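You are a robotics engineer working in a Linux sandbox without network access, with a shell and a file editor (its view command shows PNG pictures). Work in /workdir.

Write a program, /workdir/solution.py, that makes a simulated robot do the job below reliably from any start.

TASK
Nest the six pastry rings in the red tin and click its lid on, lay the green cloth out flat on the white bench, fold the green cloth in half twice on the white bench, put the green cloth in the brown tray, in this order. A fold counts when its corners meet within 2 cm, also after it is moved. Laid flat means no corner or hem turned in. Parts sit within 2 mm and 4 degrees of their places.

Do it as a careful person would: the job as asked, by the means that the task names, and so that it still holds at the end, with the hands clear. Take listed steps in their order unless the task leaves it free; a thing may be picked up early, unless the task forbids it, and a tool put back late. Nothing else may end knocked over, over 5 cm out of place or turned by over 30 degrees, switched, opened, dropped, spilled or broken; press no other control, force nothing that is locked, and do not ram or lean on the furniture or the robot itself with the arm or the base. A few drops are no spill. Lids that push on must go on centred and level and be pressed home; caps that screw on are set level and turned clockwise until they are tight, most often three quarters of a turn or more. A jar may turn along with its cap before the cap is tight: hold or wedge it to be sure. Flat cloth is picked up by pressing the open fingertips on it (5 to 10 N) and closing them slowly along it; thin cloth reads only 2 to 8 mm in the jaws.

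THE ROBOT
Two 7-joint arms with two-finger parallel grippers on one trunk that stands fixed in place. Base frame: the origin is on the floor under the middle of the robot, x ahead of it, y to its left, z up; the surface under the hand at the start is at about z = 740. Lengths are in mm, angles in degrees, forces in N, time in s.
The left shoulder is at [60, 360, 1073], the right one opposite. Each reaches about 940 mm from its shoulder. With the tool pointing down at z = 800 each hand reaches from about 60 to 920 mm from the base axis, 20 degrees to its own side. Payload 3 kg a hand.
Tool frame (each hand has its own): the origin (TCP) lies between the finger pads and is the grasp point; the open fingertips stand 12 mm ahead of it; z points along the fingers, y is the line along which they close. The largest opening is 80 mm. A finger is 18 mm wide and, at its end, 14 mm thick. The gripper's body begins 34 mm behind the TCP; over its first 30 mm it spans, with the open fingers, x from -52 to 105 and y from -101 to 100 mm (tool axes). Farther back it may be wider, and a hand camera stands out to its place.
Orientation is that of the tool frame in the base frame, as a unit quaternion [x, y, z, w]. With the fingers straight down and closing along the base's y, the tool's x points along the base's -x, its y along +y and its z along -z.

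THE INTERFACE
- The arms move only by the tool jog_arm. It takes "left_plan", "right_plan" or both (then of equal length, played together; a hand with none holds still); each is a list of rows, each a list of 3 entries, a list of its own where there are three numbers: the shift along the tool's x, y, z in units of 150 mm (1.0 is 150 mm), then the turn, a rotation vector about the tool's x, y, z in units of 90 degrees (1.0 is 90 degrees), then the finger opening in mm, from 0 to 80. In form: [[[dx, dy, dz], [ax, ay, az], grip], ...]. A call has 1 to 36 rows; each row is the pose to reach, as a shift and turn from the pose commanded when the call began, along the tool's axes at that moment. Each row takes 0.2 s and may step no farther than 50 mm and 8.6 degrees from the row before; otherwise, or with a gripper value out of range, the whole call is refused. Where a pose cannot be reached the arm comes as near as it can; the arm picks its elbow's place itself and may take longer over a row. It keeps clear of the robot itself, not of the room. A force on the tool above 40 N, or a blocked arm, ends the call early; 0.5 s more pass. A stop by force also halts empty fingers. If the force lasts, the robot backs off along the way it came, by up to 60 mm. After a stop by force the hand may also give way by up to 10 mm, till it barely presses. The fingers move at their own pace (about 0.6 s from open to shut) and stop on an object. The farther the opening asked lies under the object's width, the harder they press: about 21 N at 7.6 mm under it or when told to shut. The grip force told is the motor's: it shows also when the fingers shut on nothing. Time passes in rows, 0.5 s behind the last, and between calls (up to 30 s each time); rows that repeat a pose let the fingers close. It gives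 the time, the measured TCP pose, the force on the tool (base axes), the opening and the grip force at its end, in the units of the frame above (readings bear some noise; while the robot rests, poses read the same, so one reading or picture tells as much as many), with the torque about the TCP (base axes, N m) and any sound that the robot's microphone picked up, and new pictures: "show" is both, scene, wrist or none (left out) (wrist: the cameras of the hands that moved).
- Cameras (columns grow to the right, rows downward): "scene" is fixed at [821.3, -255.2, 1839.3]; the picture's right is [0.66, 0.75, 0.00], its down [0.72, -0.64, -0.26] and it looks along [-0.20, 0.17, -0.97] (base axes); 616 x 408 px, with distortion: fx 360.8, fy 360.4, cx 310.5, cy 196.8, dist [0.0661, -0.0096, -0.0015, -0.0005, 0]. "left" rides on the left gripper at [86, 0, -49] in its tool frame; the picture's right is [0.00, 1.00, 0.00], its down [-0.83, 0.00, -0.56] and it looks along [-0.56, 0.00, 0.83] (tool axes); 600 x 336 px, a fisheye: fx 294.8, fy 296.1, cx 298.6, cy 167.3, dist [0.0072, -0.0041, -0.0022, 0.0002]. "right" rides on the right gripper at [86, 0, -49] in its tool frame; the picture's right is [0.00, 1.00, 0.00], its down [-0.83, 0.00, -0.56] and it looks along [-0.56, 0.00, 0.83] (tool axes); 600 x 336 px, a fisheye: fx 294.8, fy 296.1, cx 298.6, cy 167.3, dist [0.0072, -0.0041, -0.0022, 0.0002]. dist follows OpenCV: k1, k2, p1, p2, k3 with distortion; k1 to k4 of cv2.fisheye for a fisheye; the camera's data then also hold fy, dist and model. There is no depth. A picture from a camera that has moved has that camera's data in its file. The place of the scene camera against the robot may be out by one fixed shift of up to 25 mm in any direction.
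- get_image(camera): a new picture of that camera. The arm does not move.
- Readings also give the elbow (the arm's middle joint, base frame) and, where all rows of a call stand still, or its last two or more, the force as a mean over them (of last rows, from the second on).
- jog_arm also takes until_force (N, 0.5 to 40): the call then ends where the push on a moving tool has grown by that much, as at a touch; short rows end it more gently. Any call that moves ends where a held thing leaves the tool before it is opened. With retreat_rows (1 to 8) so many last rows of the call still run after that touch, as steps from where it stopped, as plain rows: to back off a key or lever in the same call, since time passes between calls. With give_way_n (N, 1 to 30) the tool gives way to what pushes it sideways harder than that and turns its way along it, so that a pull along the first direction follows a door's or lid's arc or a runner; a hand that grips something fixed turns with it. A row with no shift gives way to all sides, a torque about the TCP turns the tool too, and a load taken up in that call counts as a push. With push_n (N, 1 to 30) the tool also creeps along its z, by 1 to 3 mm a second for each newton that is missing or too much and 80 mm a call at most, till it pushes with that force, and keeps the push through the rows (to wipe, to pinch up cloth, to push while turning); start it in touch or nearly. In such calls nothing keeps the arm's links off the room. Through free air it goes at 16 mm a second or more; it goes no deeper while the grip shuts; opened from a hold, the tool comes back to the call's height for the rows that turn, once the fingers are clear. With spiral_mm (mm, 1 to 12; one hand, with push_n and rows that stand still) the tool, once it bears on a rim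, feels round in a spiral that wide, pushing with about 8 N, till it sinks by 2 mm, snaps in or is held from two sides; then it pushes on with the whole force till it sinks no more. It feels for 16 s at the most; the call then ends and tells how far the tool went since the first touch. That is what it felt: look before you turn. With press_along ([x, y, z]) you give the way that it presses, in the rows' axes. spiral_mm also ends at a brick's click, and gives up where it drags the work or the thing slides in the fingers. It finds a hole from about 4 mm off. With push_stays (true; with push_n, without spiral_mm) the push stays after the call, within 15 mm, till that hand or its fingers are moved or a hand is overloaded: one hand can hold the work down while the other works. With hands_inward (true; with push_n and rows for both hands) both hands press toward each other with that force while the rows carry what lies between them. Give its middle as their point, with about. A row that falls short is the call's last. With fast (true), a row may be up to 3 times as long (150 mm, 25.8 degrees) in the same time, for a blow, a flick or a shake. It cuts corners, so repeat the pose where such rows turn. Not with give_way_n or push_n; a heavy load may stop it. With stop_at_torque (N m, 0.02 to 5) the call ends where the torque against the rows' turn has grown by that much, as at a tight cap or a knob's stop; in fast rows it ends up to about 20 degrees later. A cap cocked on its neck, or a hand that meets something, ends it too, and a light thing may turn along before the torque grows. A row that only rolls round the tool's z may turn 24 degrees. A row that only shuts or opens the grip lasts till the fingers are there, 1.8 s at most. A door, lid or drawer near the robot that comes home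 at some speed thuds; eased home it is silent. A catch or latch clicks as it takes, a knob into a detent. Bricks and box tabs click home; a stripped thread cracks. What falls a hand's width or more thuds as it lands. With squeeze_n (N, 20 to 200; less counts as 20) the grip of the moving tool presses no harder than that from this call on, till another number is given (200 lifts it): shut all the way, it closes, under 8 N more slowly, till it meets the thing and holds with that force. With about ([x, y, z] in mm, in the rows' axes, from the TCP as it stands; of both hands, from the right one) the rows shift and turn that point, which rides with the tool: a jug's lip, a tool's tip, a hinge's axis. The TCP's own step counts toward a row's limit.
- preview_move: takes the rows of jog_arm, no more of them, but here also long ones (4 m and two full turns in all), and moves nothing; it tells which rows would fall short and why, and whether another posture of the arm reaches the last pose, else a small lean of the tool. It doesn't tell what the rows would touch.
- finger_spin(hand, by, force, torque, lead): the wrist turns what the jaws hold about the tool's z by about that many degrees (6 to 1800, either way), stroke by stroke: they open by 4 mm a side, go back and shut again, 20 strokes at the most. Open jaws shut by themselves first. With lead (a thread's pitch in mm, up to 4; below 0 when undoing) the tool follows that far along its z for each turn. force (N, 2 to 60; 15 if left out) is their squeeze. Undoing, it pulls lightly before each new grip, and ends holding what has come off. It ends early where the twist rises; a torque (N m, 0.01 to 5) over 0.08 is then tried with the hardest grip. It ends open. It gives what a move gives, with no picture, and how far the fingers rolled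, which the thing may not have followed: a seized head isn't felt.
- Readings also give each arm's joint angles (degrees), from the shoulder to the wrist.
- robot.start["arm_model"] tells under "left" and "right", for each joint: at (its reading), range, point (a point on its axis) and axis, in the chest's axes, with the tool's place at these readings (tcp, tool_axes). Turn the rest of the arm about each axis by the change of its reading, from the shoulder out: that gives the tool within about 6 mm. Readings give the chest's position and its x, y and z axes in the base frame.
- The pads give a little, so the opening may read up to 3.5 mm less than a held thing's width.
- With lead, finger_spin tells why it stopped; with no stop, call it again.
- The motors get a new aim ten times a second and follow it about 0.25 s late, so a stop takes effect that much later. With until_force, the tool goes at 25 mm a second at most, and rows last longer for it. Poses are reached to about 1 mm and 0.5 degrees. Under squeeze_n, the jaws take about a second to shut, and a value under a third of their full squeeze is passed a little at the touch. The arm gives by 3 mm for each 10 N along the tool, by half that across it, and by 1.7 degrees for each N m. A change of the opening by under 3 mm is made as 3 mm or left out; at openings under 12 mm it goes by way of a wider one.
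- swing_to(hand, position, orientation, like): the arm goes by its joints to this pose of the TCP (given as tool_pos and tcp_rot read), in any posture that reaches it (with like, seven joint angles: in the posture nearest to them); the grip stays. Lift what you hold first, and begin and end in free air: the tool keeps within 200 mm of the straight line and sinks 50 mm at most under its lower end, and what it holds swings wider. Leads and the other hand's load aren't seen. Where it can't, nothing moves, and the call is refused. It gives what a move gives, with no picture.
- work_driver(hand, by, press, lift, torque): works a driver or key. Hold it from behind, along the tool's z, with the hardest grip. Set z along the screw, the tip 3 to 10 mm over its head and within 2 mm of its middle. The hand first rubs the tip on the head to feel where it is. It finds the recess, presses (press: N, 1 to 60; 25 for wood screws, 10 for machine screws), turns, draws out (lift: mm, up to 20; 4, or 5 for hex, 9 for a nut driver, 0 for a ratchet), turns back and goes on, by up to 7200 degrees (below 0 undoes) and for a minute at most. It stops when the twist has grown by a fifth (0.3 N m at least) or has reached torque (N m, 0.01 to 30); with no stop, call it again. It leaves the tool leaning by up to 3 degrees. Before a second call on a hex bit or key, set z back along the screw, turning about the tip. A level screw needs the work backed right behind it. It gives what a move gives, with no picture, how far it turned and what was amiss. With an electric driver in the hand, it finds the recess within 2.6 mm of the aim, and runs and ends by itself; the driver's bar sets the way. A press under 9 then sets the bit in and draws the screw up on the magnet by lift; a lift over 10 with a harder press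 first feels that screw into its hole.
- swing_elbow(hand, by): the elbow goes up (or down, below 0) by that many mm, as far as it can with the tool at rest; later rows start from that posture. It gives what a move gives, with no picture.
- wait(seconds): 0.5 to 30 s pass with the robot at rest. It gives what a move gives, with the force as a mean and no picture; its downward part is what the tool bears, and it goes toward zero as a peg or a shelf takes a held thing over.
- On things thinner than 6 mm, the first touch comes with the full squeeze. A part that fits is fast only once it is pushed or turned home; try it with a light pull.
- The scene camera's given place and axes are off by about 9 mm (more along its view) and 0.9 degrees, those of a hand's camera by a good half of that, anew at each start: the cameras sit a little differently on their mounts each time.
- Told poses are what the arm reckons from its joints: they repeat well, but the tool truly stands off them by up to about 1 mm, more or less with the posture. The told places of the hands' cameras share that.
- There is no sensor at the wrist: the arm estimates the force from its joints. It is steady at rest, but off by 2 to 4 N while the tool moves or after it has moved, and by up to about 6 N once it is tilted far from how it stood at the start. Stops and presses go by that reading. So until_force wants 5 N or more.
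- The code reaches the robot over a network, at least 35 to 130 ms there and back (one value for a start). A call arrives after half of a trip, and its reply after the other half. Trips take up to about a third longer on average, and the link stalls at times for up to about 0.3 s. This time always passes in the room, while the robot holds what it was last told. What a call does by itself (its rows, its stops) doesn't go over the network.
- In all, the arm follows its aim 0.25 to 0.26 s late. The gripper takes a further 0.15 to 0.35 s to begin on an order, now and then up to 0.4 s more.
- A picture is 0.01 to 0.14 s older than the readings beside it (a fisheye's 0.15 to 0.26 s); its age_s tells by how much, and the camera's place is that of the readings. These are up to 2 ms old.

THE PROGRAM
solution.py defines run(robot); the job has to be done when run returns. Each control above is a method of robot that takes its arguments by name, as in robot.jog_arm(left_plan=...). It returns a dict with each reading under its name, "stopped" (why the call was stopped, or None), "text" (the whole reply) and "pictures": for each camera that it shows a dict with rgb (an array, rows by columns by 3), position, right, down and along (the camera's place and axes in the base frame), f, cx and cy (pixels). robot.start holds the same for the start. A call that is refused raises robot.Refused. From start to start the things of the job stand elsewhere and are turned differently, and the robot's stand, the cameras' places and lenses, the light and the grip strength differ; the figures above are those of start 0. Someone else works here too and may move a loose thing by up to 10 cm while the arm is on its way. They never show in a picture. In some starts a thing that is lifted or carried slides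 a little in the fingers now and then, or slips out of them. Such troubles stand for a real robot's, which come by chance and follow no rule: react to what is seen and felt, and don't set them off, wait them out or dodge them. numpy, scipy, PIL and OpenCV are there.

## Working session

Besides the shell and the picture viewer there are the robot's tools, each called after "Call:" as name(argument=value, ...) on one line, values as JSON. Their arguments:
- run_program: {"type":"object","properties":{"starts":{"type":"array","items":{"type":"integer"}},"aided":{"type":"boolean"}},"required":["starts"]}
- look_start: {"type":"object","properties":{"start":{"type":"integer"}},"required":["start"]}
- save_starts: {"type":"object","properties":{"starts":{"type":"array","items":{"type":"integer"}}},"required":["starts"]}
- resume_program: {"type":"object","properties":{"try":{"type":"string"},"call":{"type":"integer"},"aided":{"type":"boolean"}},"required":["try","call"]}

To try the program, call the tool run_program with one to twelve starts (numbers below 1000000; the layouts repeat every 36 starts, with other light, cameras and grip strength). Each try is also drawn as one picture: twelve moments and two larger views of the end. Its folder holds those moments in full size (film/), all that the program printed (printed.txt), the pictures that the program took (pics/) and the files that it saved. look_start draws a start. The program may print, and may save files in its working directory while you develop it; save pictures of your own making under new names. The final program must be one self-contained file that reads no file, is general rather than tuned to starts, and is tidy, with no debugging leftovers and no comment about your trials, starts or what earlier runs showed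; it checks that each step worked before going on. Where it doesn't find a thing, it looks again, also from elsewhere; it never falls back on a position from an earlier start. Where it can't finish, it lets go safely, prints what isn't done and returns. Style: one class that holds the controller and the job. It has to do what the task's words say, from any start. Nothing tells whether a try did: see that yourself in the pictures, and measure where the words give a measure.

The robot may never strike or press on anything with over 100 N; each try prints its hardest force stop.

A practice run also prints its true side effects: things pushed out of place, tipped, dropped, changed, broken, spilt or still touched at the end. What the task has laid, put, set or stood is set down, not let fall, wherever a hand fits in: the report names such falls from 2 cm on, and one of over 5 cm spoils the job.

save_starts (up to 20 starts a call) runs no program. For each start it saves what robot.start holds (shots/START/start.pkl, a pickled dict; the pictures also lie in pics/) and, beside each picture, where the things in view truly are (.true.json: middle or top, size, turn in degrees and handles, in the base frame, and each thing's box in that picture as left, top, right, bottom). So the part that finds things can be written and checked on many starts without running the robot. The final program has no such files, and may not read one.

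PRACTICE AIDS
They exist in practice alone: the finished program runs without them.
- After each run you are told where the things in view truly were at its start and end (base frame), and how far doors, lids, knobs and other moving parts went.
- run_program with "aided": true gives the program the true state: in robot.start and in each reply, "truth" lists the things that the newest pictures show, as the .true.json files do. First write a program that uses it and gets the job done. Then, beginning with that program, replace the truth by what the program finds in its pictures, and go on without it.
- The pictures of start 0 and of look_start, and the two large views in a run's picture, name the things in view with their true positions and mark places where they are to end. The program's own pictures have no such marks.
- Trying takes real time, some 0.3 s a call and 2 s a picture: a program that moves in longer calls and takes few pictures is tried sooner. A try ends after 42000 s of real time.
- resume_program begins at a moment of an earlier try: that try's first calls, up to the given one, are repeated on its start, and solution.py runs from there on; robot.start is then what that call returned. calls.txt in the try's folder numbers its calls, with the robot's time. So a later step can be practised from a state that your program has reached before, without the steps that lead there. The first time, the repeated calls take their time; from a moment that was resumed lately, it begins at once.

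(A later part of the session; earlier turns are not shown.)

```bash
cd /workdir && cat src/60_cloth.py src/70_fold.py
```

```text
    # ------------------------------------------------------------ seeing the cloth

    def cloth_outline(self, shots):
        """The cloth's outline in some pictures, and the points at which their view cuts it off."""
        mask, seen = colour_map(shots, "cloth")
        mask[:, int(to_cells([0, self.left_edge - 15])[0]):] = 0
        points = border(mask)
        if points is None:
            return None, []
        clear = cv2.erode(seen.astype(np.uint8), disc(9)).astype(np.float32)
        return points, points[sample(clear, to_cells(points)) < 0.5]

    def see_cloth(self, height=450.0):
        """The whole outline of the cloth as it lies, with the hands off it."""
        spots = [self.cloth] + [self.work + [dx, dy] for dy in (0, -350, 300) for dx in (-100, 150)]
        for xy in spots:
            shots = []
            for _ in range(4):
                hand = RIGHT if xy[1] < 130 else LEFT
                self.park(OTHER[hand])
                self.grip[hand] = 80.0
                shots.append(self.look_from(hand, self.view_pose(hand, xy, height)))
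                points, cut = self.cloth_outline(shots)
                if points is None:
                    break
                self.cloth = points.mean(axis=0)
                if not len(cut) or len(shots) == 4:
                    return points
                xy = (self.cloth + nearest(cut, cut.mean(axis=0))) / 2
        raise Failed("the cloth is not found")

    def is_free(self, xy):
        """Whether fingers can press here: on the bench, clear of the tin and of the tray's rim."""
        return (xy[0] > self.near_edge + 10 and abs(depth_in(self.tray.corners, xy)) > 28
                and np.linalg.norm(xy - self.places["tin"][:2]) > 90)

    # ------------------------------------------------------------ handling the cloth

    def lean(self, hand, pose):
        """This pose, leaning no more than the arm's reach calls for."""
        pivot = across(direction(self.bearing(hand, pose)))
        poses = [turned(pose, pivot, -angle) for angle in (0, 8, 16, 24, 32, 40, -10, -20)]
        return max((pose for pose in poses if pose is poses[0] or underside(pose) > BENCH_Z + 14),
                   key=lambda pose: min(self.slack(hand, pose), 18))

    def pinch_pose(self, hand, xy, yaw, best_tilt=0.0):
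        """A pose within reach that has both fingertips on the bench, either side of a line along the yaw."""
        middle = self.bearing(hand, xy) - SIDE[hand] * 45
        yaw = middle + wrap(yaw - middle)
        return max((pose_at(xy, PRESS_Z, yaw, tilt) for tilt in (best_tilt, 0, 8, -8, 16, -15, 24)),
                   key=lambda pose: min(self.slack(hand, pose), self.slack(hand, raised(pose, 840)), 10))

    def corner_pose(self, hand, corner, depth=CORNER_DEPTH):
        return self.pinch_pose(hand, corner.tip + depth * corner.inward, heading(corner.inward))

    def can_pinch(self, hand, corner):
        pose = self.corner_pose(hand, corner)
        return self.is_free(pose[:2]) and self.slack(hand, pose) > 3

    def pair_poses(self, pair):
        poses = {}
        for hand, toe in ((LEFT, pair.left_toe), (RIGHT, pair.right_toe)):
            xy = np.array(pair[:2]) + SIDE[hand] * pair.span / 2 * direction(pair.line)
            pose = pose_at(xy, pair.z, pair.line - 90 - SIDE[hand] * toe, splay(pair.span))
            poses[hand] = turned(pose, direction(pair.line), pair.pitch)
        return poses

    def as_held(self, like):
        """A pair like this one, but placed where the hands are."""
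        left, right = self.pose(LEFT)[:3], self.pose(RIGHT)[:3]
        return Pair(*(left + right) / 2, heading(left - right), np.linalg.norm((left - right)[:2]), *like[5:])

    def rub(self, openings, ways=None, force=7.5):
        """Presses the fingertips on the cloth and takes them slowly along it to these openings.

        Given a level direction for each, the hands follow it by half of what their fingers close,
        so that the rest of the cloth stays where it is.
        """
        def plan(hand):
            now = min(self.gap(hand), 80)
            gaps = [self.grip[hand]] * 3 + [*np.linspace(now, openings[hand], count)] + [openings[hand]] * 2
            way = np.r_[ways[hand] if ways else (0, 0), 0] @ tool_axes(self.pose(hand)) / 300
            return [[(way * (max(now, 4) - max(before, 4))).tolist(), [0, 0, 0], float(gap)]
                    for before, gap in zip([now] * 4 + gaps[3:], gaps)]

        count = 2 + int(max(abs(self.gap(hand) - openings[hand]) for hand in openings) / (4 if ways else 9))
        for push in ({"push_n": force}, {}, {}):        # fingers that jam on the bench go on without the push
            self.jog({hand: plan(hand) for hand in openings}, **push)
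            if not self.state["stopped"]:
                break
            self.grip.update({hand: min(self.gap(hand), 80) for hand in openings})
        self.grip.update(openings)

    def touch_down(self, poses):
        """From above these poses, sets the open fingertips on the cloth."""
        def descend(height, **options):
            return self.move({hand: [raised(pose, PRESS_Z + height)] for hand, pose in poses.items()}, **options)

        if not descend(34, speed=150, dwell=2):
            raise Failed("the hands did not get to the cloth")
        if descend(12, until_force=8):
            descend(-4, speed=10, until_force=5)

    def pinch(self, poses, ways=None):
        self.touch_down(poses)
        self.rub({hand: 0.0 for hand in poses}, ways, 10.0 if ways else 7.5)
        if not all(LEAST_GAP < self.gap(hand) < 25 for hand in poses):
            self.move({hand: [shifted(self.pose(hand), 6 * UP)] for hand in poses}, speed=40)
            self.fingers(poses, 20, 40, 40)
            self.lift_hands(poses)
            raise Failed("a pinch missed the cloth")

    def pinch_corner(self, hand, corner, clear=840.0):
        """Pinches a corner, if need be farther in and wider."""
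        for depth, opening in ((CORNER_DEPTH, CORNER_OPENING), (42, 60.0), (56, 76.0)):
            pose = self.corner_pose(hand, corner, depth)
            self.grip[hand] = opening
            self.travel(hand, raised(pose, clear), z=clear)
            with suppress(Failed):
                return self.pinch({hand: pose})
        raise Failed("a pinch missed the cloth")

    def hover(self, poses, points, openings):
        """Takes both hands above these poses, checks that the cloth still has this outline, and gives their pictures."""
        apart = 70 * unit((poses[LEFT] - poses[RIGHT])[:2])
        for hand in sorted(HANDS, key=lambda hand: SIDE[hand] * self.pose(hand)[1]):
            self.grip[hand] = openings[hand]
            self.travel(hand, self.lean(hand, raised(shifted(poses[hand], SIDE[hand] * apart), 880)))
        self.move({hand: [raised(pose, 840)] for hand, pose in poses.items()}, dwell=2)
        shots = {hand: self.shoot(hand) for hand in HANDS}
        if any(has_moved(shot, points) for shot in shots.values()):
            raise Failed("the cloth has been moved")
        return shots

    def lift_hands(self, hands, by=70.0):
        self.move({hand: [self.lean(hand, shifted(self.pose(hand), by * UP))] for hand in hands}, speed=120)

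    def holding(self):
        """The hands that hold cloth."""
        return [hand for hand in HANDS if self.grip[hand] < 5 and self.gap(hand) > LEAST_GAP]

    def check_hold(self, hands, arrived=True):
        if set(hands) - set(self.holding()):
            raise Failed("the cloth slipped")
        if not arrived:
            raise Failed("the hands were held up")

    def move_pair(self, *pairs, **options):
        """Takes both hands through some pairs of poses; tells whether they got there."""
        stations = [self.as_held(pairs[0])]
        for pair in pairs:
            count = 1 + int(abs(pair.line - stations[-1].line) / 12)
            stations += [Pair(*row) for row in np.linspace(stations[-1], pair, count + 1)[1:]]
        poses = [self.pair_poses(station) for station in stations[1:]]
        return self.move({hand: [self.lean(hand, pose[hand]) for pose in poses] for hand in HANDS}, **options)

    def carry_cloth(self, *pairs, stops=False, **options):
        self.check_hold(HANDS, self.move_pair(*pairs, **options) or stops)

    def stretch(self, pair):
        """Goes to a pair's place and takes the hands apart, to its span or until the cloth is taut; gives the span."""
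        self.carry_cloth(pair._replace(span=min(self.as_held(pair).span, pair.span - 20) - 15), dwell=2)
        self.carry_cloth(pair, speed=14, until_force=5, stops=True)
        return self.as_held(pair).span - (15 if self.state["stopped"] else 0)

    def swing(self, pairs):
        """Takes both hands quickly through these pairs of poses, one a row."""
        poses = [self.pair_poses(pair) for pair in pairs]
        self.jog({hand: self.rows(hand, [self.lean(hand, pose[hand]) for pose in poses]) for hand in HANDS}, fast=True)
        self.check_hold(HANDS, not self.state["stopped"])

    def lay(self, end, way, hang):
        """Shakes out what hangs this far from both hands and lays it down, going forward (1) or back (-1) to the end.

        It is set swinging first and lands aslant, so that curled corners trail and are not tucked under.
        """
        def at(strides, drop=0.0):
            return ahead(end, way * (strides * STRIDE - hang - 32), BENCH_Z + hang + 32 - drop)

        self.carry_cloth(at(2, -50), speed=180)
        self.swing([at(2.5, -85), at(1.5, -5)] * 3 + [at(2)] * 6)
        self.swing([at(strides) for strides in (1, 0, 0, 1, 2, 2, 1, 0)]
                   + [at(1, 22), at(2, 108), at(3, 194), at(4, hang - 50)])
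        self.carry_cloth(ahead(end, -way * 30, BENCH_Z + 45), ahead(end, 0, PRESS_Z + 10), speed=120, dwell=1)
        self.cloth = np.array(ahead(end, -way * hang / 2, 0)[:2])

    def smooth_corners(self, under=0.0, stroke=14.0):
        """Lets go of two corners, with so much cloth under them, and strokes them outward."""
        poses = {hand: shifted(self.pinch_pose(hand, self.pose(hand)[:2], self.pose(hand)[3]), (1 + under) * UP)
                 for hand in HANDS}
        self.move({hand: [shifted(pose, 6 * UP), pose] for hand, pose in poses.items()}, speed=20)
        self.fingers(HANDS, 16, 32, 48, 48)
        self.move({hand: [shifted(pose, -stroke * direction(pose[3]))] for hand, pose in poses.items()}, speed=30)
        self.lift_hands(HANDS)

    def put_down(self):
        """Lowers whatever cloth the hands hold onto the work place, and frees them."""
        hands = self.holding()
        empty = [hand for hand in HANDS if hand not in hands]
        if empty:
            self.fingers(empty, 40)
        if len(hands) == 1:
            self.park(empty[0])
        if hands:
            poses = {hand: self.pose(hand) for hand in hands}
            shift = self.work - np.mean([pose[:2] for pose in poses.values()], axis=0)
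            top = max(900, *(pose[2] for pose in poses.values()))
            self.move({hand: [self.lean(hand, pose_at(pose[:2] + by, z, pose[3]))
                              for by, z in ((0, top), (shift, top), (shift, 790))] for hand, pose in poses.items()})
            self.fingers(hands, 40, 40)
            self.cloth = self.work
        low = [hand for hand in HANDS if self.pose(hand)[2] < SAFE_Z]
        if low:
            self.lift_hands(low, 90)

    # ------------------------------------------------------------ spreading the cloth

    def trail(self, hand, length):
        """Hangs the cloth from a hand and lays its lower end out on the bench; gives where that should be."""
        side, middle = SIDE[hand], np.array([min(self.work[0], 580), np.clip(self.work[1], -35, 35)])

        def at(offset, height):
            return self.lean(hand, pose_at(middle + [0, side * offset], BENCH_Z + height, -side * 80))

        here = self.pose(hand)
        self.check_hold([hand], self.go(hand, self.lean(hand, raised(here, max(here[2], 860))),
                                        at(-150, length + 20), dwell=4))
        self.check_hold([hand], self.go(hand, at(20, length - 130), at(0.93 * length - 150, 0.31 * length)))
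        return middle - [0, side * 70]

    def take_tail(self, hand):
        """The other hand trails the cloth; this one pinches its free end, which is a corner."""
        length, away = DIAGONAL, np.array([0.0, SIDE[hand]])
        for _ in range(3):
            self.park(hand)
            expected = self.trail(OTHER[hand], length)
            self.grip[hand] = 80.0
            points = self.cloth_outline([self.look_from(hand, self.view_pose(hand, expected, 330))])[0]
            short = 300 if points is None else expected @ away - (points @ away).max()
            if short < 150:
                break
            length -= 0.7 * short
        else:
            raise Failed("the end of the cloth is not found")
        tip = points[np.argmax(points @ away)]
        ends = [corner for corner in find_corners(points) if (tip - corner.tip) @ away < 25
                and corner.inward @ away < -0.3] or [SimpleNamespace(tip=tip, inward=-away, flaw=0)]
        self.pinch_corner(hand, min(ends, key=lambda corner: corner.flaw - corner.tip @ away / 2))

    def take_anywhere(self, points, attempt):
        """Pinches the cloth at what looks most like a corner, on later attempts elsewhere."""
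        middle = points.mean(axis=0)
        spots = sorted(find_corners(points), key=lambda corner: 4 * corner.flaw - np.linalg.norm(corner.tip - middle))[:3]
        spots += [SimpleNamespace(tip=xy - [CORNER_DEPTH, 0], inward=direction(0))
                  for xy in (middle, *(points[::40] + middle) / 2) if depth_in(points, xy) > 20]
        options = [(hand, spot) for spot in spots for hand in [RIGHT if spot.tip[1] < 40 else LEFT]
                   if self.can_pinch(hand, spot)]
        if not options:
            raise Failed("the cloth is out of reach")
        hand, spot = options[attempt % len(options)]
        self.park(OTHER[hand])
        self.pinch_corner(hand, spot, clear=860)

    def hand_over(self, hand):
        """Both hands hold the cloth; the other one lets go, close by this one."""
        other, here = OTHER[hand], self.pose(hand)
        beside = pose_at(here[:2] - [0, SIDE[hand] * 300], here[2] + 90, self.pose(other)[3])
        self.go(other, self.lean(other, beside))
        self.fingers([other], 20, 40, 40)
        self.lift_hands([other])

    def lay_by_diagonal(self, at_corner):
        """From the hold of one hand, finds two opposite corners and lays the cloth down folded between them."""
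        end = Pair(self.work[0] - 150, self.work[1], 0.0, 90.0, DIAGONAL - 42)
        for turn in range(int(at_corner), 5):
            hand = OTHER[self.holding()[0]]
            self.take_tail(hand)
            if turn:
                span = self.stretch(end._replace(x=self.work[0] + 40, z=BENCH_Z + 380))
                if span > LENGTH - 10 * turn:
                    self.lay(end._replace(span=span), -1, 305)
                    return self.smooth_corners()
            self.hand_over(hand)
            self.check_hold([hand])
        raise Failed("the cloth is tangled")

    def choose_edge(self, points, ways):
        """The long edge to take next, or None, given the ways of those taken before.

        Corners straighten while they hang free, so the edge with the better ones is taken, but not over and over.
        Of a cloth folded along its diagonal, it is the edge whose hem is seen to run on over the other layer.
        """
        share, edges = area(points) / (LENGTH * BREADTH), []
        if share > 0.64:
            edges = sorted(open_edges(points), key=lambda edge: edge.flaw + sum(
                weight * (way == edge.way) for weight, way in zip((18, 40), ways[::-1])))
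        elif share > 0.38:
            edges = crossing_edges(points)
            if edges:
                spot = edges[0].notch + 30 * np.mean([edge.onward for edge in edges], axis=0)
                hand = RIGHT if spot[1] < 60 else LEFT
                self.park(OTHER[hand])
                shots = [self.look_from(hand, self.view_pose(hand, spot, 170, yaw)) for yaw in (0, -SIDE[hand] * 165)]
                seams = [sum(seam_contrast(shot, edge.notch + 10 * edge.onward, edge.onward) for shot in shots)
                         for edge in edges]
                edges = [edges[np.argmax(seams)]] if len(edges) > 1 or seams[0] > 0.06 else []
        return next((edge for edge in edges if abs(edge.line - 90) < 58
                     and all(self.can_pinch(hand, edge.corners[hand]) for hand in HANDS)), None)

    def lay_by_edge(self, edge, points):
        """Hangs the cloth from the corners of a long edge and lays it out, the same side up."""
        self.hover({hand: self.corner_pose(hand, edge.corners[hand]) for hand in HANDS}, points,
                   dict.fromkeys(HANDS, CORNER_OPENING))
        for hand in sorted(HANDS, key=lambda hand: edge.corners[hand].flaw):
            self.pinch_corner(hand, edge.corners[hand])
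        self.lift_hands(HANDS, 90)
        hang, toe = BREADTH - 42, 90 + 45 * edge.way
        end = Pair(self.work[0] + edge.way * (BREADTH / 2 - INSET), self.work[1], 0.0, 90.0, LENGTH - 58, toe, toe)
        span = self.stretch(end._replace(x=self.work[0] - edge.way * 50, z=BENCH_Z + hang + 80))
        self.lay(end._replace(span=span), edge.way, hang)
        self.smooth_corners()

    def spread(self):
        """Works on the cloth until it lies flat; gives its outline."""
        ways, mishaps = [], 0
        for _ in range(24):
            try:
                at_corner = len(self.holding()) == 1
                if not at_corner:
                    points = self.see_cloth()
                    if lies_flat(points) and abs(fit_rectangle(points).axis) > 65:
                        return points
                    edge = self.choose_edge(points, ways) if len(ways) < 8 else None
                    if edge is not None:
                        ways.append(edge.way)
                        self.lay_by_edge(edge, points)
                        continue
                    self.take_anywhere(points, mishaps)
                ways = []
                self.lay_by_diagonal(at_corner)
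            except Failed:
                mishaps += 1
                if len(self.holding()) != 1 or mishaps % 3 == 0:
                    self.put_down()
        raise Failed("the cloth does not come to lie flat")

    # ------------------------------------------------------------ folding and stowing the cloth

    def end_poses(self, tips, line, grips, taking):
        """Poses on the bench at the corners of an end: open to take it, or shut to lay it there."""
        tilt, poses = splay(np.linalg.norm(tips[LEFT] - tips[RIGHT]) - 30), {}
        for hand, grip in grips.items():
            inside, pitch = grip.taking if taking else grip.leaving
            xy = tips[hand] + inside * direction(line - 90) + grip.side * inward(line, hand, 90)
            pose = turned(self.pinch_pose(hand, xy, heading(inward(line, hand, grip.toe)), tilt), direction(line), pitch)
            poses[hand] = shifted(pose, TIP * (UP + tool_axes(pose)[:, 2]) * [-1, -1, 0])
        return poses

    def take_end(self, points, line, grips, ways=None):
        """Pinches the rear end of the cloth at both corners and lifts it a little."""
        tips, line = rear_corners(points, line)
        shots = self.hover(self.end_poses(tips, line, grips, True), points, {hand: grips[hand].opening for hand in HANDS})
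        tips = {hand: corner_near(shots[hand], tips[hand], inward(line, hand), 25).tip for hand in HANDS}
        line = pair_between(tips[LEFT], tips[RIGHT], line).line
        self.pinch(self.end_poses(tips, line, grips, True), ways and dict.fromkeys(HANDS, direction(line - 90)))
        grasp = self.as_held(Pair(0, 0, 0, line, 0, grips[LEFT].toe, grips[RIGHT].toe))
        grasp = grasp._replace(span=grasp.span - (0 if ways else 5))
        self.carry_cloth(ahead(grasp, 15, PRESS_Z + 60), speed=100)
        return grasp

    def drape(self, hem, length, grips, shifts, guide):
        """Hangs the cloth from its held end, lays the other end down at a place and brings the held one over it.

        The held corners stay the same side up throughout, so that they come to lie flat.  Each is
        shifted, forward and to the left, against the corner under it.  The guide's corner counts most.
        """
        inside, half = grips[guide].leaving[0], length / 2
        hang = length - (42 if grips[guide].toe < 90 else inside - 8)
        self.carry_cloth(ahead(hem, -75, BENCH_Z + hang + 45), speed=170, dwell=5)
        self.carry_cloth(ahead(hem, -75, BENCH_Z + hang + 23), ahead(hem, 90, BENCH_Z + hang - 44),
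                         ahead(hem, half + 20, BENCH_Z + hang - half + 30), speed=120, dwell=3)
        tips = {hand: hem[:2] - (hem.span / 2 + grips[hand].side) * inward(hem.line, hand, 90) for hand in HANDS}

        def seen(hand, reach):
            return corner_near(self.shoot(hand), tips[hand], inward(hem.line, hand), reach, BENCH_Z + 3).tip

        def approach(*steps, **options):
            line = pair_between(tips[LEFT], tips[RIGHT], hem.line).line
            axes = np.array([direction(line - 90), direction(line)])
            poses = self.end_poses({hand: tips[hand] + shifts[hand] @ axes for hand in HANDS}, line, grips, False)
            apart = (poses[OTHER[guide]] - poses[guide])[:2]
            poses[OTHER[guide]][:2] = poses[guide][:2] + unit(apart) * min(np.linalg.norm(apart), hem.span + 1)
            paths = {hand: [shifted(pose, np.r_[distance * axes[0], height, SIDE[hand] * (grips[hand].toe - 90) * share])
                            for distance, height, share in steps] for hand, pose in poses.items()}
            self.check_hold(HANDS, self.move({hand: [self.lean(hand, pose) if pose[2] > 810 else pose for pose in path]
                                              for hand, path in paths.items()}, **options))
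            self.dbg()
            return axes[0]

        error, run = seen(guide, 70) - tips[guide], half - inside - 5
        tips = {hand: tips[hand] + error for hand in HANDS}
        approach((run, run + 5, 1), (run / 2, run / 2 + 12, 0.5), (15, 38, 0), speed=100, dwell=3)
        tips = {hand: seen(hand, 35) for hand in HANDS}
        approach((2, 26, 0), (0, 13, 0), speed=50, dwell=1)
        self.cloth = np.array(ahead(hem, half / 2, 0)[:2])
        return approach((0, 10, 0), dwell=1)

    def fold_first(self, points):
        """Folds the flat cloth by its left end, and lays it aslant so that both hands can take it again.

        At the end that is taken next, the lower layer is left a margin for a finger to stand on.
        """
        grips = dict.fromkeys(HANDS, ONE_LAYER)
        grasp = self.take_end(points, 0.0, grips)
        hem = Pair(max(self.near_edge + 142, 560), min(self.left_edge - 330, 230), 0.0, 45.0, grasp.span)
        self.drape(hem, LENGTH, grips, {LEFT: [2, MARGIN], RIGHT: [9, MARGIN]}, RIGHT)
        self.smooth_corners(LAYER, 8)

    def fold_second(self, points):
        """Folds the halved cloth by its nearer end, and lays it with its crease away from the robot."""
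        grips = {LEFT: OPEN_SIDE, RIGHT: CREASE_SIDE}
        grasp = self.take_end(points, 135.0, grips, True)
        hem = grasp._replace(x=max(self.near_edge + 45, 420), y=0.0, line=90.0)
        forward = self.drape(hem, BREADTH, grips, {LEFT: [-19, 16], RIGHT: [-12, 16]}, LEFT)
        for force in (6, 15):
            self.fingers(HANDS, 0, 0, 0, 0, push_n=force)
        self.dbg()
        self.rub({hand: grip.opening + 4 for hand, grip in grips.items()}, dict.fromkeys(HANDS, forward), 25)
        self.dbg()
        self.lift_hands(HANDS, 40)
        self.dbg()
        self.lift_hands(HANDS, 40)

    def stow(self, points):
        """Takes the folded cloth by its far crease and draws it over the rim into the tray, which stands beyond."""
        tips, line = rear_corners(points, 270.0)
        tips, line = {hand: tips[OTHER[hand]] for hand in HANDS}, line - 180
        opening, inside = 36.0, 25.0

        def at_crease():
            crease = pair_between(tips[LEFT], tips[RIGHT], line)
            return crease._replace(span=crease.span - 70, pitch=11.0)

        shots = self.hover(self.pair_poses(ahead(at_crease(), opening / 2 - inside, 0)._replace(pitch=0)), points,
                           dict.fromkeys(HANDS, opening))
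        tips = {hand: corner_near(shots[hand], tips[hand], inward(line + 180, OTHER[hand]), 25, BENCH_Z + 8).tip
                for hand in HANDS}
        self.pinch(self.pair_poses(ahead(at_crease(), opening / 2 - inside - 2, 0)),
                   dict.fromkeys(HANDS, -direction(line - 90)))
        grasp = ahead(at_crease(), -inside, 0)._replace(pitch=0)
        self.carry_cloth(ahead(grasp, 8, TRAY_RIM_Z + 35), speed=60)
        end = ahead(Pair(*self.tray.middle, 0.0, self.tray.axis, grasp.span), BREADTH / 4 - inside + 4, 0)
        self.carry_cloth(ahead(end, -120, TRAY_RIM_Z + 35), ahead(end, -50, TRAY_RIM_Z + 20),
                         ahead(end, 0, TRAY_RIM_Z + 8), speed=70, dwell=2)
        self.fingers(HANDS, 14, 26, 26)
        self.move({hand: [shifted(self.pose(hand), np.r_[12 * direction(end.line - 90), 8])] for hand in HANDS}, speed=40)
        self.lift_hands(HANDS)
        self.cloth = self.tray.middle
```

```bash
cd /workdir && for f in dev/dev.py dev/cd.py dev/y0.py dev/z0.py dev/z2.py dev/z4.py dev/f1.py; do echo "#### $f"; cat $f; done
```

```text
#### dev/dev.py


import pickle, time, traceback
np.set_printoptions(precision=1, suppress=True, linewidth=220)
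def log(*a):
    with open('log.txt','a') as f: print(*a,file=f)
def tname(n): return n.replace(' pastry ring','').replace('red tin lid','lid').replace('red tin','tin').replace('green cloth','cloth')
class Dev(Job):
    n=0
    def __init__(s,robot):
        super().__init__(robot); s.T={}; s.see(robot.start); s.t0=time.time()
    def see(s,r):
        for t in r.get('truth') or []: s.T[tname(t['name'])]=t
    def log(s,*a): log(f"[{s.state['clock']:.0f}s p{s.n}]",*a)
    def jog(s,plans,**o):
        super().jog(plans,**o)
        for l in s.state['text'].split('\n'):
            if not l.startswith(('left_','right_','chest','clock','left joints allow','right joints allow','stops so far')) and 'as much as was asked' not in l: s.log('  !',l[:200])
    def shoot(s,hand):
        real=s.robot.get_image; box={}
        class P:
            def get_image(_,camera):
                box['r']=real(camera=camera); return box['r']
        rob=s.robot; s.robot=P()
        try: shot=super().shoot(hand)
        finally: s.robot=rob
        s.n+=1; s.see(box['r']); shot.n=s.n
        pickle.dump((box['r']['pictures'][hand],box['r'].get('truth'),dict(hand=hand,pose=shot.pose,gap=s.gap(hand),tint=s.tint[hand],mount=s.mount[hand])),open(f'p{s.n:03d}_{hand}.pkl','wb'))
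        return shot
    def scene(s):
        r=s.robot.get_image(camera='scene'); s.n+=1; s.see(r)
        pickle.dump((r['pictures']['scene'],r.get('truth'),{}),open(f'p{s.n:03d}_scene.pkl','wb'))
def traced(name,show=lambda s,a,r:''):
    f=getattr(Job,name)
    def g(s,*a,**k):
        try: r=f(s,*a,**k)
        except Failed as e:
            s.log(name,'FAILED',e); raise
        s.log(name,*[x for x in a if isinstance(x,str)],show(s,a,r)); return r
    setattr(Dev,name,g)
def guarded(s,f):
    try: f()
    except Failed as e: s.log('FAILED',e); print('FAILED',e)
    except Exception: s.log(traceback.format_exc()); print(traceback.format_exc().strip().split("\n")[-1][:150])
    s.log('END real',int(time.time()-s.t0))
#### dev/cd.py
def own(s):
    c=s.T.get('cloth')
    if not c: return ''
    o=np.array(c['own_corners']); d=np.linalg.norm(o[:,None]-o,axis=2); n=np.sort(d,axis=1)
    return f"own {[[int(round(v)) for v in p] for p in o]} nn {n[:,1].max():.0f} all {d.max():.0f} open {c['lies_open']} top {c['top_z']:.0f}".replace(', ',',')
def mapimg(s,shot,points=None):
    rgb=pickle.load(open(f'p{shot.n:03d}_{shot.hand}.pkl','rb'))[0]['rgb']
    im=map_of(shot,np.ascontiguousarray(rgb[...,::-1]))
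    if points is not None:
        for c in find_corners(points): cv2.circle(im,tuple(int(v) for v in to_cells(c.tip)),4,(0,255,255),1)
    for p in (s.T.get('cloth') or {}).get('own_corners',[]): cv2.drawMarker(im,tuple(int(v) for v in to_cells(p)),(0,0,255),cv2.MARKER_CROSS,5,1)
    cv2.imwrite(f'm{shot.n:03d}.jpg',im[:400,130:650][::-1,::-1])
_shoot=Dev.shoot
def shoot(s,hand):
    s.last=_shoot(s,hand); return s.last
Dev.shoot=shoot
def rs(r): return f"mid {r.middle} ax {r.axis:.0f} L {r.lengths} B {r.breadths} rough {r.rough:.0f} blunt {r.blunt:.0f}"
def see_show(s,a,r):
    r=r[0]
    mapimg(s,s.last,r)
    if r is None: return 'none'
    return f"area {area(r)/1e3:.0f} "+' '.join(f"({c.tip[0]:.0f},{c.tip[1]:.0f} a{c.angle:.0f} b{c.blunt:.0f})" for c in find_corners(r))+'\n      '+rs(fit_rectangle(r))+'\n      '+own(s)
traced('cloth_outline',see_show)
def G(s): return f"gaps {s.gap(LEFT)} {s.gap(RIGHT)}"
def F(s,h): return np.array(s.state[h+'_contact_force'])
_jog=Dev.jog
def jog(s,plans,**o):
    _jog(s,plans,**o)
    if 'push_n' in o and 'press_along' not in o and list(plans.values())[0][-1][2]==0: s.log('pinch',*[f"{x} {s.pose(x)} Fz {F(s,x)[2]:.0f} gap {s.gap(x)}" for x in plans])
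Dev.jog=jog
traced('stretch',lambda s,a,r:f"{r:.0f} {G(s)} F {F(s,LEFT)} {F(s,RIGHT)}")
traced('trail',lambda s,a,r:f"{a[1]:.0f} gap {s.gap(a[0])}")
traced('lay',lambda s,a,r:f"{G(s)} {s.pose(LEFT)} {s.pose(RIGHT)}")
traced('slide_tin',lambda s,a,r:f"{s.places['tin']}")
traced('find_tray',lambda s,a,r:rs(s.tray)+f" true {s.T.get('brown tray',{}).get('centre')}")
traced('make_room',lambda s,a,r:f"work {s.work} near {s.near_edge:.0f} left {s.left_edge:.0f}")
traced('choose_edge',lambda s,a,r:'none' if r is None else f"{r.corners[LEFT].tip} {r.corners[RIGHT].tip} way {r.way} flaw {r.flaw:.0f}")
for _n in ('put_down','lay_by_diagonal','lay_by_edge','take_anywhere','fold_first','fold_second','stow','slide_tray','spread'): traced(_n)
_seam=seam_contrast
def seam_contrast(shot,start,along):
    r=_seam(shot,start,along); log(f'   seam p{shot.n} {start} {heading(along):.0f} {r:.3f}'); return r
MOUNTS={27:([4.58,-3.06,6.69,.52,-.66,.04,.32],[-2.85,-2.75,8.06,-.21,.23,-.01,.33]),11:([.93,1.96,-12.39,-.07,.4,-.62,.09],[4.05,3.38,.16,-.43,.86,.04,.12])}
def resumed(robot,st=None,mount=None):
    s=Dev(robot); s.scene()
    s.mount={h:np.array(m,float) for h,m in zip(HANDS,mount or MOUNTS[st])}
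    for h in HANDS: s.grip[h]=80. if s.gap(h)>12 else 0.
    b=s.T['white bench']['top']; s.near_edge=b[0]-340; s.left_edge=b[1]+610
    t=s.T.get('tin') or s.T['lid']; s.places={'tin':np.r_[t['centre'][:2],BENCH_Z]}; s.places['lid']=s.places['tin']; s.nested=[*RINGS,'lid']
    c=np.array(s.T['brown tray']['centre'][:2] if 'brown tray' in s.T else s.T['shift tray']['top'][:2]); s.tray_home=(np.array([b[0]-140,b[1]-400.]),0.)
    s.tray=SimpleNamespace(middle=c,axis=0.,corners=c+np.array([[-160,-125],[160,-125],[160,125],[-160,125.]]))
    s.work=np.array([max(s.near_edge+190,600),max(b[1]+70,20)],float); s.cloth=np.array(s.T['cloth']['centre'][:2])
    return s
_carry=Job.move_pair
def move_pair(s,*a,**k):
    r=_carry(s,*a,**k)
    if getattr(s,'verbose',0): s.scene(); s.log('  carry',np.array(a[-1][:5]),G(s),own(s))
    return r
Job.move_pair=move_pair
def J(s): return ' '.join(str([int(q) for q in s.state[h+'_joint angles']]).replace(' ','') for h in HANDS)
_cn=corner_near
def corner_near(shot,xy,way,reach,z=BENCH_Z+2):
    s=Dev.me
    try: r=_cn(shot,xy,way,reach,z)
    except Failed: mapimg(s,shot); log(f'   corner p{shot.n} {shot.hand} NOT FOUND near {xy}'); raise
    c=r; r=c.tip
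    o=np.array((s.T.get('cloth') or {}).get('own_corners',[[0,0,0]])); o=o[np.argsort(np.linalg.norm(o[:,:2]-r,axis=1)+(o[:,2]>765)*99)]
    mapimg(s,shot); log(f'   corner p{shot.n} {shot.hand} {r} moved {r-xy} true-seen {o[0,:2]-r} z{o[0,2]:.0f} a{c.angle:.0f}'); return c
_init=Dev.__init__
def init(s,robot): _init(s,robot); Dev.me=s; s.stroke=8.; s.peel=12.; s.k1=(29.,54.); s.scoop_pitch=11.
Dev.__init__=init
def rel(s,line):
    o=oc(s); f=direction(line-90); l=direction(line); d=np.linalg.norm(o[:,None]-o,axis=2)
    return f"(v,u,z) {[[round((q-o[0])[:2]@f),round((q-o[0])[:2]@l),round(q[2])] for q in o]} nn {np.sort(d,axis=1)[:,1].max():.0f} all {d.max():.0f}".replace(', ',',')
def side_views(s,xy,yaws,hand=LEFT):
    s.grip[hand]=80.
    for yaw in yaws:
        p=pose_at(np.array(xy)-25*direction(yaw),795,yaw); s.look_from(hand,p,z=800)
def oc(s): s.scene(); return np.array(s.T['cloth']['own_corners'])
def dbg(s):
    if getattr(s,'verbose',0): s.scene(); s.log('  at',s.pose(LEFT),s.pose(RIGHT),G(s),own(s))
    if getattr(s,'verbose',0)>1 and s.pose(LEFT)[2]<800: s.shoot(LEFT); s.shoot(RIGHT)
Job.dbg=dbg
_pinch=Job.pinch
def pinch(s,poses,ways=None):
    _pinch(s,poses,ways); s.dbg()
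Job.pinch=pinch
def spread_rows(s,hand,openings,pitches,now_pitch,fw,pin):
    here=s.pose(hand); g0=max(s.gap(hand),4); out=[]
    for g,p in zip(openings,pitches):
        q=shifted(turned(here,across(fw),p-now_pitch),pin*fw*(max(g,4)-g0)/2)
        r=s.rows(hand,[q])[0]; r[2]=float(g); out.append(r)
    return out

_see=Job.see_cloth
def see_cloth(s,*a,**k):
    if s.state['clock']>getattr(s,'limit',1500): raise RuntimeError('dev time limit')
    return _see(s,*a,**k)
Job.see_cloth=see_cloth
MOUNTS[10]=[[-2.2, -0.43, -7.26, 0.24, -0.1, -0.14, 0.26], [3.31, -0.51, 7.36, 0.13, 0.21, -0.07, 0.35]]
def shake(s,hands,offsets):
    s.jog({h:s.rows(h,[shifted(s.pose(h),np.array(o,float)) for o in offsets]) for h in hands},fast=True)

_swing=Job.swing
def swing(s,pairs):
    t=s.state['clock']; _swing(s,pairs); s.log('swing',f"{s.state['clock']-t-.6:.1f} of {len(pairs)*.2:.1f}",G(s))
Job.swing=swing
#### dev/y0.py
def at_point(xyz,yaw,tilt,local=(0,0,8.)):
    p=pose_at(xyz,xyz[2],yaw,tilt); p[:3]-=tool_axes(p)@np.array(local); return p
def corners4(s):
    o=oc(s); k=lambda d:int(np.argmax(o[:,:2]@np.array(d)))
    return o,dict(FL=k([1,1]),FR=k([1,-1]),NL=k([-1,1]),NR=k([-1,-1]))
def say(s,*a): s.log(*a); print(*a)
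def dv(s,pairs):
    o=oc(s); return ' '.join(str(np.round(o[a]-o[b]).astype(int).tolist()).replace(' ','')+f"z{o[b][2]:.0f}" for a,b in pairs)
def peek(s,hand,tip,yaw,d=95,z=815,tilt=0):
    s.grip[hand]=80.; m=s.bearing(hand,tip)-SIDE[hand]*45; yaw=m+wrap(yaw-m)
    p=pose_at(tip,z,yaw,tilt); p[:2]-=(tool_axes(p)@CAMERA)[:2]+d*direction(yaw)
    return s.look_from(hand,p,z=z+15).n
def plough(s,tips,ways,h,start=80,end=-15,opening=8.,speed=50):
    def P(hand,d,z): 
        m=s.bearing(hand,tips[hand])-SIDE[hand]*45
        return pose_at(tips[hand]+d*ways[hand],z,m+wrap(heading(ways[hand])-m))
    for hand in tips: s.grip[hand]=opening; s.travel(hand,P(hand,start,820),z=830)
    s.move({x:[P(x,start,PRESS_Z+h)] for x in tips},speed=100,dwell=1)
    s.move({x:[P(x,end,PRESS_Z+h)] for x in tips},speed=speed,dwell=1)
    s.lift_hands(list(tips))
def stand_up(s,hand,tip,d,pre,fin,h,depth=34.,opening=46.,carry=0.):
    m=s.bearing(hand,tip)-SIDE[hand]*45; yaw=m+wrap(heading(d)-m); g=tip+depth*d
    p0=at_point(np.r_[g-(9*d if pre else 0)*.5,BENCH_Z],yaw,pre,(9 if pre else 0,0,12))
    s.grip[hand]=opening; s.travel(hand,raised(p0,830),z=840); s.pinch({hand:p0})
    here=s.pose(hand); A=tool_axes(here); e=here[:3]+A@[9,0,12]; e[2]=BENCH_Z+3
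    path=[at_point(e,yaw,0,(9,0,12))]; e=e+np.r_[18*d,0]
    path+=[at_point(e+np.r_[carry*d,h]*k*k,yaw,fin*k,(-9,0,12)) for k in (.33,.66,1)]
    ok=s.go(hand,*path,speed=60,dwell=1); g=s.gap(hand); o=oc(s); held=o[np.argmin(np.linalg.norm(o[:,:2]-tip,axis=1))]
    s.fingers([hand],16,30,30); here=s.pose(hand)
    s.go(hand,shifted(here,-45*tool_axes(here)[:,2]),pose_at(here[:2]+45*d,850,yaw),speed=100)
    o=oc(s); now=o[np.argmin(np.linalg.norm(o[:,:2]-tip,axis=1))]
    f=lambda q:[round((q[:2]-tip)@d),round((q[:2]-tip)@across(d)),round(q[2]-BENCH_Z)]
    say(s,hand,ok,g,'held',f(held),'now',f(now))
#### dev/z0.py
def iron_pose(s,hand,xy,way,lift):
    m=s.bearing(hand,xy)-SIDE[hand]*45
    p=max((s.pinch_pose(hand,xy,heading(way)+k) for k in (90,-90)),key=lambda p:(min(s.slack(hand,p),10),-abs(wrap(p[3]-m))))
    return turned(p,across(way),-lift)
def iron(s,hand,xy,way,lift=3.,force=8.,more=0.,to=80.):
    p=iron_pose(s,hand,xy,way,lift); s.grip[hand]=0.
    s.travel(hand,raised(p,800),z=805); s.touch_down({hand:p})
    s.rub({hand:to},{hand:-way},force)
    here=s.pose(hand)
    if more: s.go(hand,shifted(here,4*UP),shifted(here,np.r_[more*way,4]),speed=50)
    s.go(hand,shifted(s.pose(hand),45*UP),speed=120)

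def halved(s,pts,way=-1):
    far,line=rear_corners(pts,270); far={h:far[OTHER[h]] for h in HANDS}; base,_=rear_corners(pts,90)
    if way>0: far,base=base,far
    s.order=[1,2,3,0] if way<0 else [0,3,2,1]
    u=unit(sum(base[h]-far[h] for h in HANDS)); return far,base,u,-way*across(u)
def UV(s,u,v):
    o=oc(s); b=s.order[0]; d=np.linalg.norm(o[:,None]-o,axis=2)
    return str([[round((q-o[b])[:2]@u),round((q-o[b])[:2]@v),round(q[2]-BENCH_Z)] for q in o[s.order]]).replace(' ','')+f" base {np.round(o[b,:2])} all {d.max():.0f} top {s.T['cloth']['top_z']:.0f}"
def base_now(s,base):
    e=oc(s)[s.order[0],:2]-base[LEFT]; return {h:base[h]+e for h in HANDS}
def iron2(s,spots,u,v,lift=3.,force=8.):
    line=heading(-v); ps={h:turned(pose_at(spots[h],PRESS_Z,line-90-SIDE[h]*90,-8),across(u),-lift) for h in HANDS}
    s.grip={h:0. for h in HANDS}; s.move({h:[raised(p,PRESS_Z+48)] for h,p in ps.items()},speed=150,dwell=2)
    s.touch_down(ps); s.rub(dict.fromkeys(HANDS,80.),dict.fromkeys(HANDS,-u),force)
    s.move({h:[shifted(s.pose(h),40*UP)] for h in HANDS},speed=150)
def looks(s,base,u,v):
    s.move({h:[shifted(s.pose(h),np.r_[-SIDE[h]*v*k,40])] for h,k in ((LEFT,0),(RIGHT,220))}); a=peek(s,LEFT,base[LEFT]-50*u+20*v,heading(v),d=90,z=830)
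    b=s.look_from(LEFT,s.view_pose(LEFT,base[LEFT]-80*u+110*v,230,-90)).n; say(s,'pics',a,b)
def page(s,base,u,v,toe,inside,side,up,down,tilt=-12):
    line=heading(-v); g={h:s.pose(h)[:2] for h in HANDS}
    def P(h,xy,z,k=1): return s.lean(h,pose_at(xy,PRESS_Z+z,line-90-SIDE[h]*toe[h],tilt))
    def E(): return {h:base[h]-inside[h]*u+SIDE[h]*side[h]*v for h in HANDS}
    e=E(); ok=s.move({h:[P(h,g[h]+(e[h]-g[h])*a,z) for a,z in up] for h in HANDS},speed=90,dwell=1); say(s,ok,G(s),UV(s,u,v))
    base=base_now(s,base); e=E()
    ok=s.move({h:[P(h,e[h]-a*u,z) for a,z in down] for h in HANDS},speed=70,dwell=1); say(s,ok,G(s),UV(s,u,v)); n=s.shoot(LEFT).n
    s.fingers(HANDS,15,30,40,40); s.lift_hands(HANDS,50); say(s,n,UV(s,u,v)); return base_now(s,base)
def ironing(s,base,u,v,ds):
    for d in ds:
        iron2(s,{h:base[h]-d*u+SIDE[h]*30*v for h in HANDS},u,v); say(s,'iron',UV(s,u,v))
    looks(s,base,u,v)
def both(s,poses,openings):
    apart=60*unit((poses[LEFT]-poses[RIGHT])[:2])
    for h in (RIGHT,LEFT): s.grip[h]=openings[h]; s.travel(h,s.lean(h,raised(shifted(poses[h],SIDE[h]*apart),860)))
    s.move({h:[raised(p,820)] for h,p in poses.items()})
def variant(default=0):
    try:
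        q=open('/workdir/dev/queue.txt').read().split(); open('/workdir/dev/queue.txt','w').write(' '.join(q[1:])); return q[0]
    except Exception as e: print('no queue',e); return default
#### dev/z2.py
def exp(s):
    pts=s.see_cloth(); s.verbose=1
    grips=dict.fromkeys(HANDS,ONE_LAYER)
    grasp=s.take_end(pts,0.0,grips)
    hem=Pair(max(s.near_edge+195,600),160,0.0,0.0,grasp.span)
    s.drape(hem,LENGTH,grips,{LEFT:[4,0],RIGHT:[4,0]},RIGHT)
    s.smooth_corners(LAYER,8); s.verbose=0
    pts=s.see_cloth(); say(s,own(s))
def run(robot):
    s=resumed(robot,27); guarded(s,lambda:exp(s))
#### dev/z4.py
def iron3(s,spots,u,v,splay_=0.,lift=3.,force=8.):
    line=heading(-v); ways={h:unit(u-SIDE[h]*np.tan(np.radians(splay_))*v) for h in HANDS}
    def yaw(h):
        y=line-90-SIDE[h]*90; return y+wrap(heading(ways[h])+90-y,180)
    ps={h:turned(pose_at(spots[h],PRESS_Z,yaw(h),-8),across(ways[h]),-lift) for h in HANDS}
    s.grip={h:0. for h in HANDS}; s.move({h:[raised(p,PRESS_Z+48)] for h,p in ps.items()},speed=150,dwell=2)
    s.touch_down(ps); s.rub(dict.fromkeys(HANDS,80.),{h:-ways[h] for h in HANDS},force)
    s.move({h:[shifted(s.pose(h),40*UP)] for h in HANDS},speed=150)
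def stretch_hem(s,base,u,v,d,force=4,a=42,b=-12):
    line=heading(-v); P=lambda h,k:pose_at(base[h]-d*u+SIDE[h]*k*v,PRESS_Z,line-90-SIDE[h]*90,-10)
    ps={h:P(h,a) for h in HANDS}; s.grip={h:0. for h in HANDS}; s.move({h:[raised(p,PRESS_Z+48)] for h,p in ps.items()},speed=150,dwell=2)
    s.touch_down(ps); s.fingers(HANDS,0,0,0,push_n=force)
    s.move({h:[raised(P(h,b),s.pose(h)[2])] for h in HANDS},speed=40,push_n=force); s.move({h:[shifted(s.pose(h),40*UP)] for h in HANDS},speed=150)
def e2(s,way=-1,op=64.,face=16.,inside=78,irons=(135,90),sp=0.,lift=3.,force=8.,side=18,wide=2,hem=35):
    pts=s.see_cloth(); far,base,u,v=halved(s,pts,way); line=heading(-v)
    ps={h:pose_at(far[h]+(face+op/2)*u+SIDE[h]*side*v,PRESS_Z,line-90-SIDE[h]*90,-8) for h in HANDS}
    both(s,ps,dict.fromkeys(HANDS,op)); s.pinch(ps,dict.fromkeys(HANDS,u)); say(s,G(s),UV(s,u,v))
    base=page(s,base,u,v,{LEFT:90,RIGHT:90},dict.fromkeys(HANDS,inside),dict.fromkeys(HANDS,side-wide),((.15,28),(.45,60),(.65,52)),((30,36),(0,20)),-8)
    for d in irons:
        iron3(s,{h:base[h]-d*u+SIDE[h]*(26+sp)*v for h in HANDS},u,v,sp,lift,force); say(s,'iron',UV(s,u,v))
    base=base_now(s,base); stretch_hem(s,base,u,v,hem); say(s,'hem',UV(s,u,v))
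    looks(s,base,u,v)
def a(s): e2(s,sp=15.)
def b(s): e2(s,lift=1.5,force=10.)
def c(s): e2(s,way=1)
def run(robot):
    s=resumed(robot,27); k=variant('a'); print(k); guarded(s,lambda:globals()[k](s))
#### dev/f1.py
def corner_views(s,tag,hand,tip,yaw0,views):
    s.park(OTHER[hand]); s.grip[hand]=80.; ns=[]
    for dy,tilt,z,d in views:
        yaw=yaw0+dy; m=s.bearing(hand,tip)-SIDE[hand]*45; yaw=m+wrap(yaw-m)
        p=pose_at(tip,z,yaw,tilt); p[:2]-=(tool_axes(p)@CAMERA)[:2]+d*direction(yaw)
        if s.slack(hand,p)<5: ns.append(0); continue
        ns.append(s.look_from(hand,p,z=805).n)
    s.go(hand,s.lean(hand,raised(s.pose(hand),860)))
    s.log('VIEWS',tag,hand,ns,tip,round(yaw0))
def rel2(s,line):
    o=oc(s); f=direction(line-90); l=direction(line); d=np.linalg.norm(o[:,None]-o,axis=2)
    k=[[round((q-o[0])[:2]@f),round((q-o[0])[:2]@l),round(q[2])] for q in o]
    return f"{k} nn {np.sort(d,axis=1)[:,1].max():.0f} all {d.max():.0f} top {s.T['cloth']['top_z']:.0f}".replace(', ',',')
def mark(s,*a):
    s.log('MARK',*a); print(f"[{s.state['clock']:.0f}]",*a)
V1=[(0,-15,795,85),(0,25,815,10)]
V2=[(0,-15,797,85),(45,-15,797,85),(-45,-15,797,85),(0,25,815,10)]
def attempt(s):
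    pts=s.spread(); s.scene(); mark(s,'flat',own(s))
    s.verbose=1; s.fold_first(pts); s.verbose=0
    pts=s.see_cloth(); mark(s,'fold1',rel2(s,45))
    tips,line=rear_corners(pts,45)
    for h in HANDS: corner_views(s,'f1'+h[0],LEFT,tips[h],heading(inward(line,h)),V1)
    o=oc(s); d=np.linalg.norm(o[:,None]-o,axis=2)
    if np.sort(d,axis=1)[:,1].max()>30: raise Failed('fold 1 is off')
    pts=s.see_cloth(); s.verbose=1; s.fold_second(pts); s.verbose=0
    pts=s.see_cloth(); mark(s,'fold2',rel2(s,90))
    tips,line=rear_corners(pts,90)
    corner_views(s,'f2',LEFT,tips[LEFT],heading(inward(line,LEFT)),V2)
    return pts
def finish(s,pts):
    far=np.sort(pts[:,0])[-40:].mean()
    s.slide_tray(np.array([far+155,fit_rectangle(pts).middle[1]]),90)
    s.stow(s.see_cloth()); mark(s,'stowed',rel2(s,90))
    s.slide_tray(*s.tray_home); s.slide_tin(s.tin_home); mark(s,'home',rel2(s,0))
def exp(s):
    s.limit=980
    s.fill_tin(); s.tin_home=s.places['tin'][:2]; s.log('MOUNT',[np.round(s.mount[h],2).tolist() for h in HANDS]); s.make_room()
    for _ in range(2):
        try: pts=attempt(s); break
        except Failed as e: s.verbose=0; mark(s,'failed',e); s.put_down()
    else: return
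    finish(s,pts)
def run(robot):
    s=Dev(robot); guarded(s,lambda:exp(s))
```

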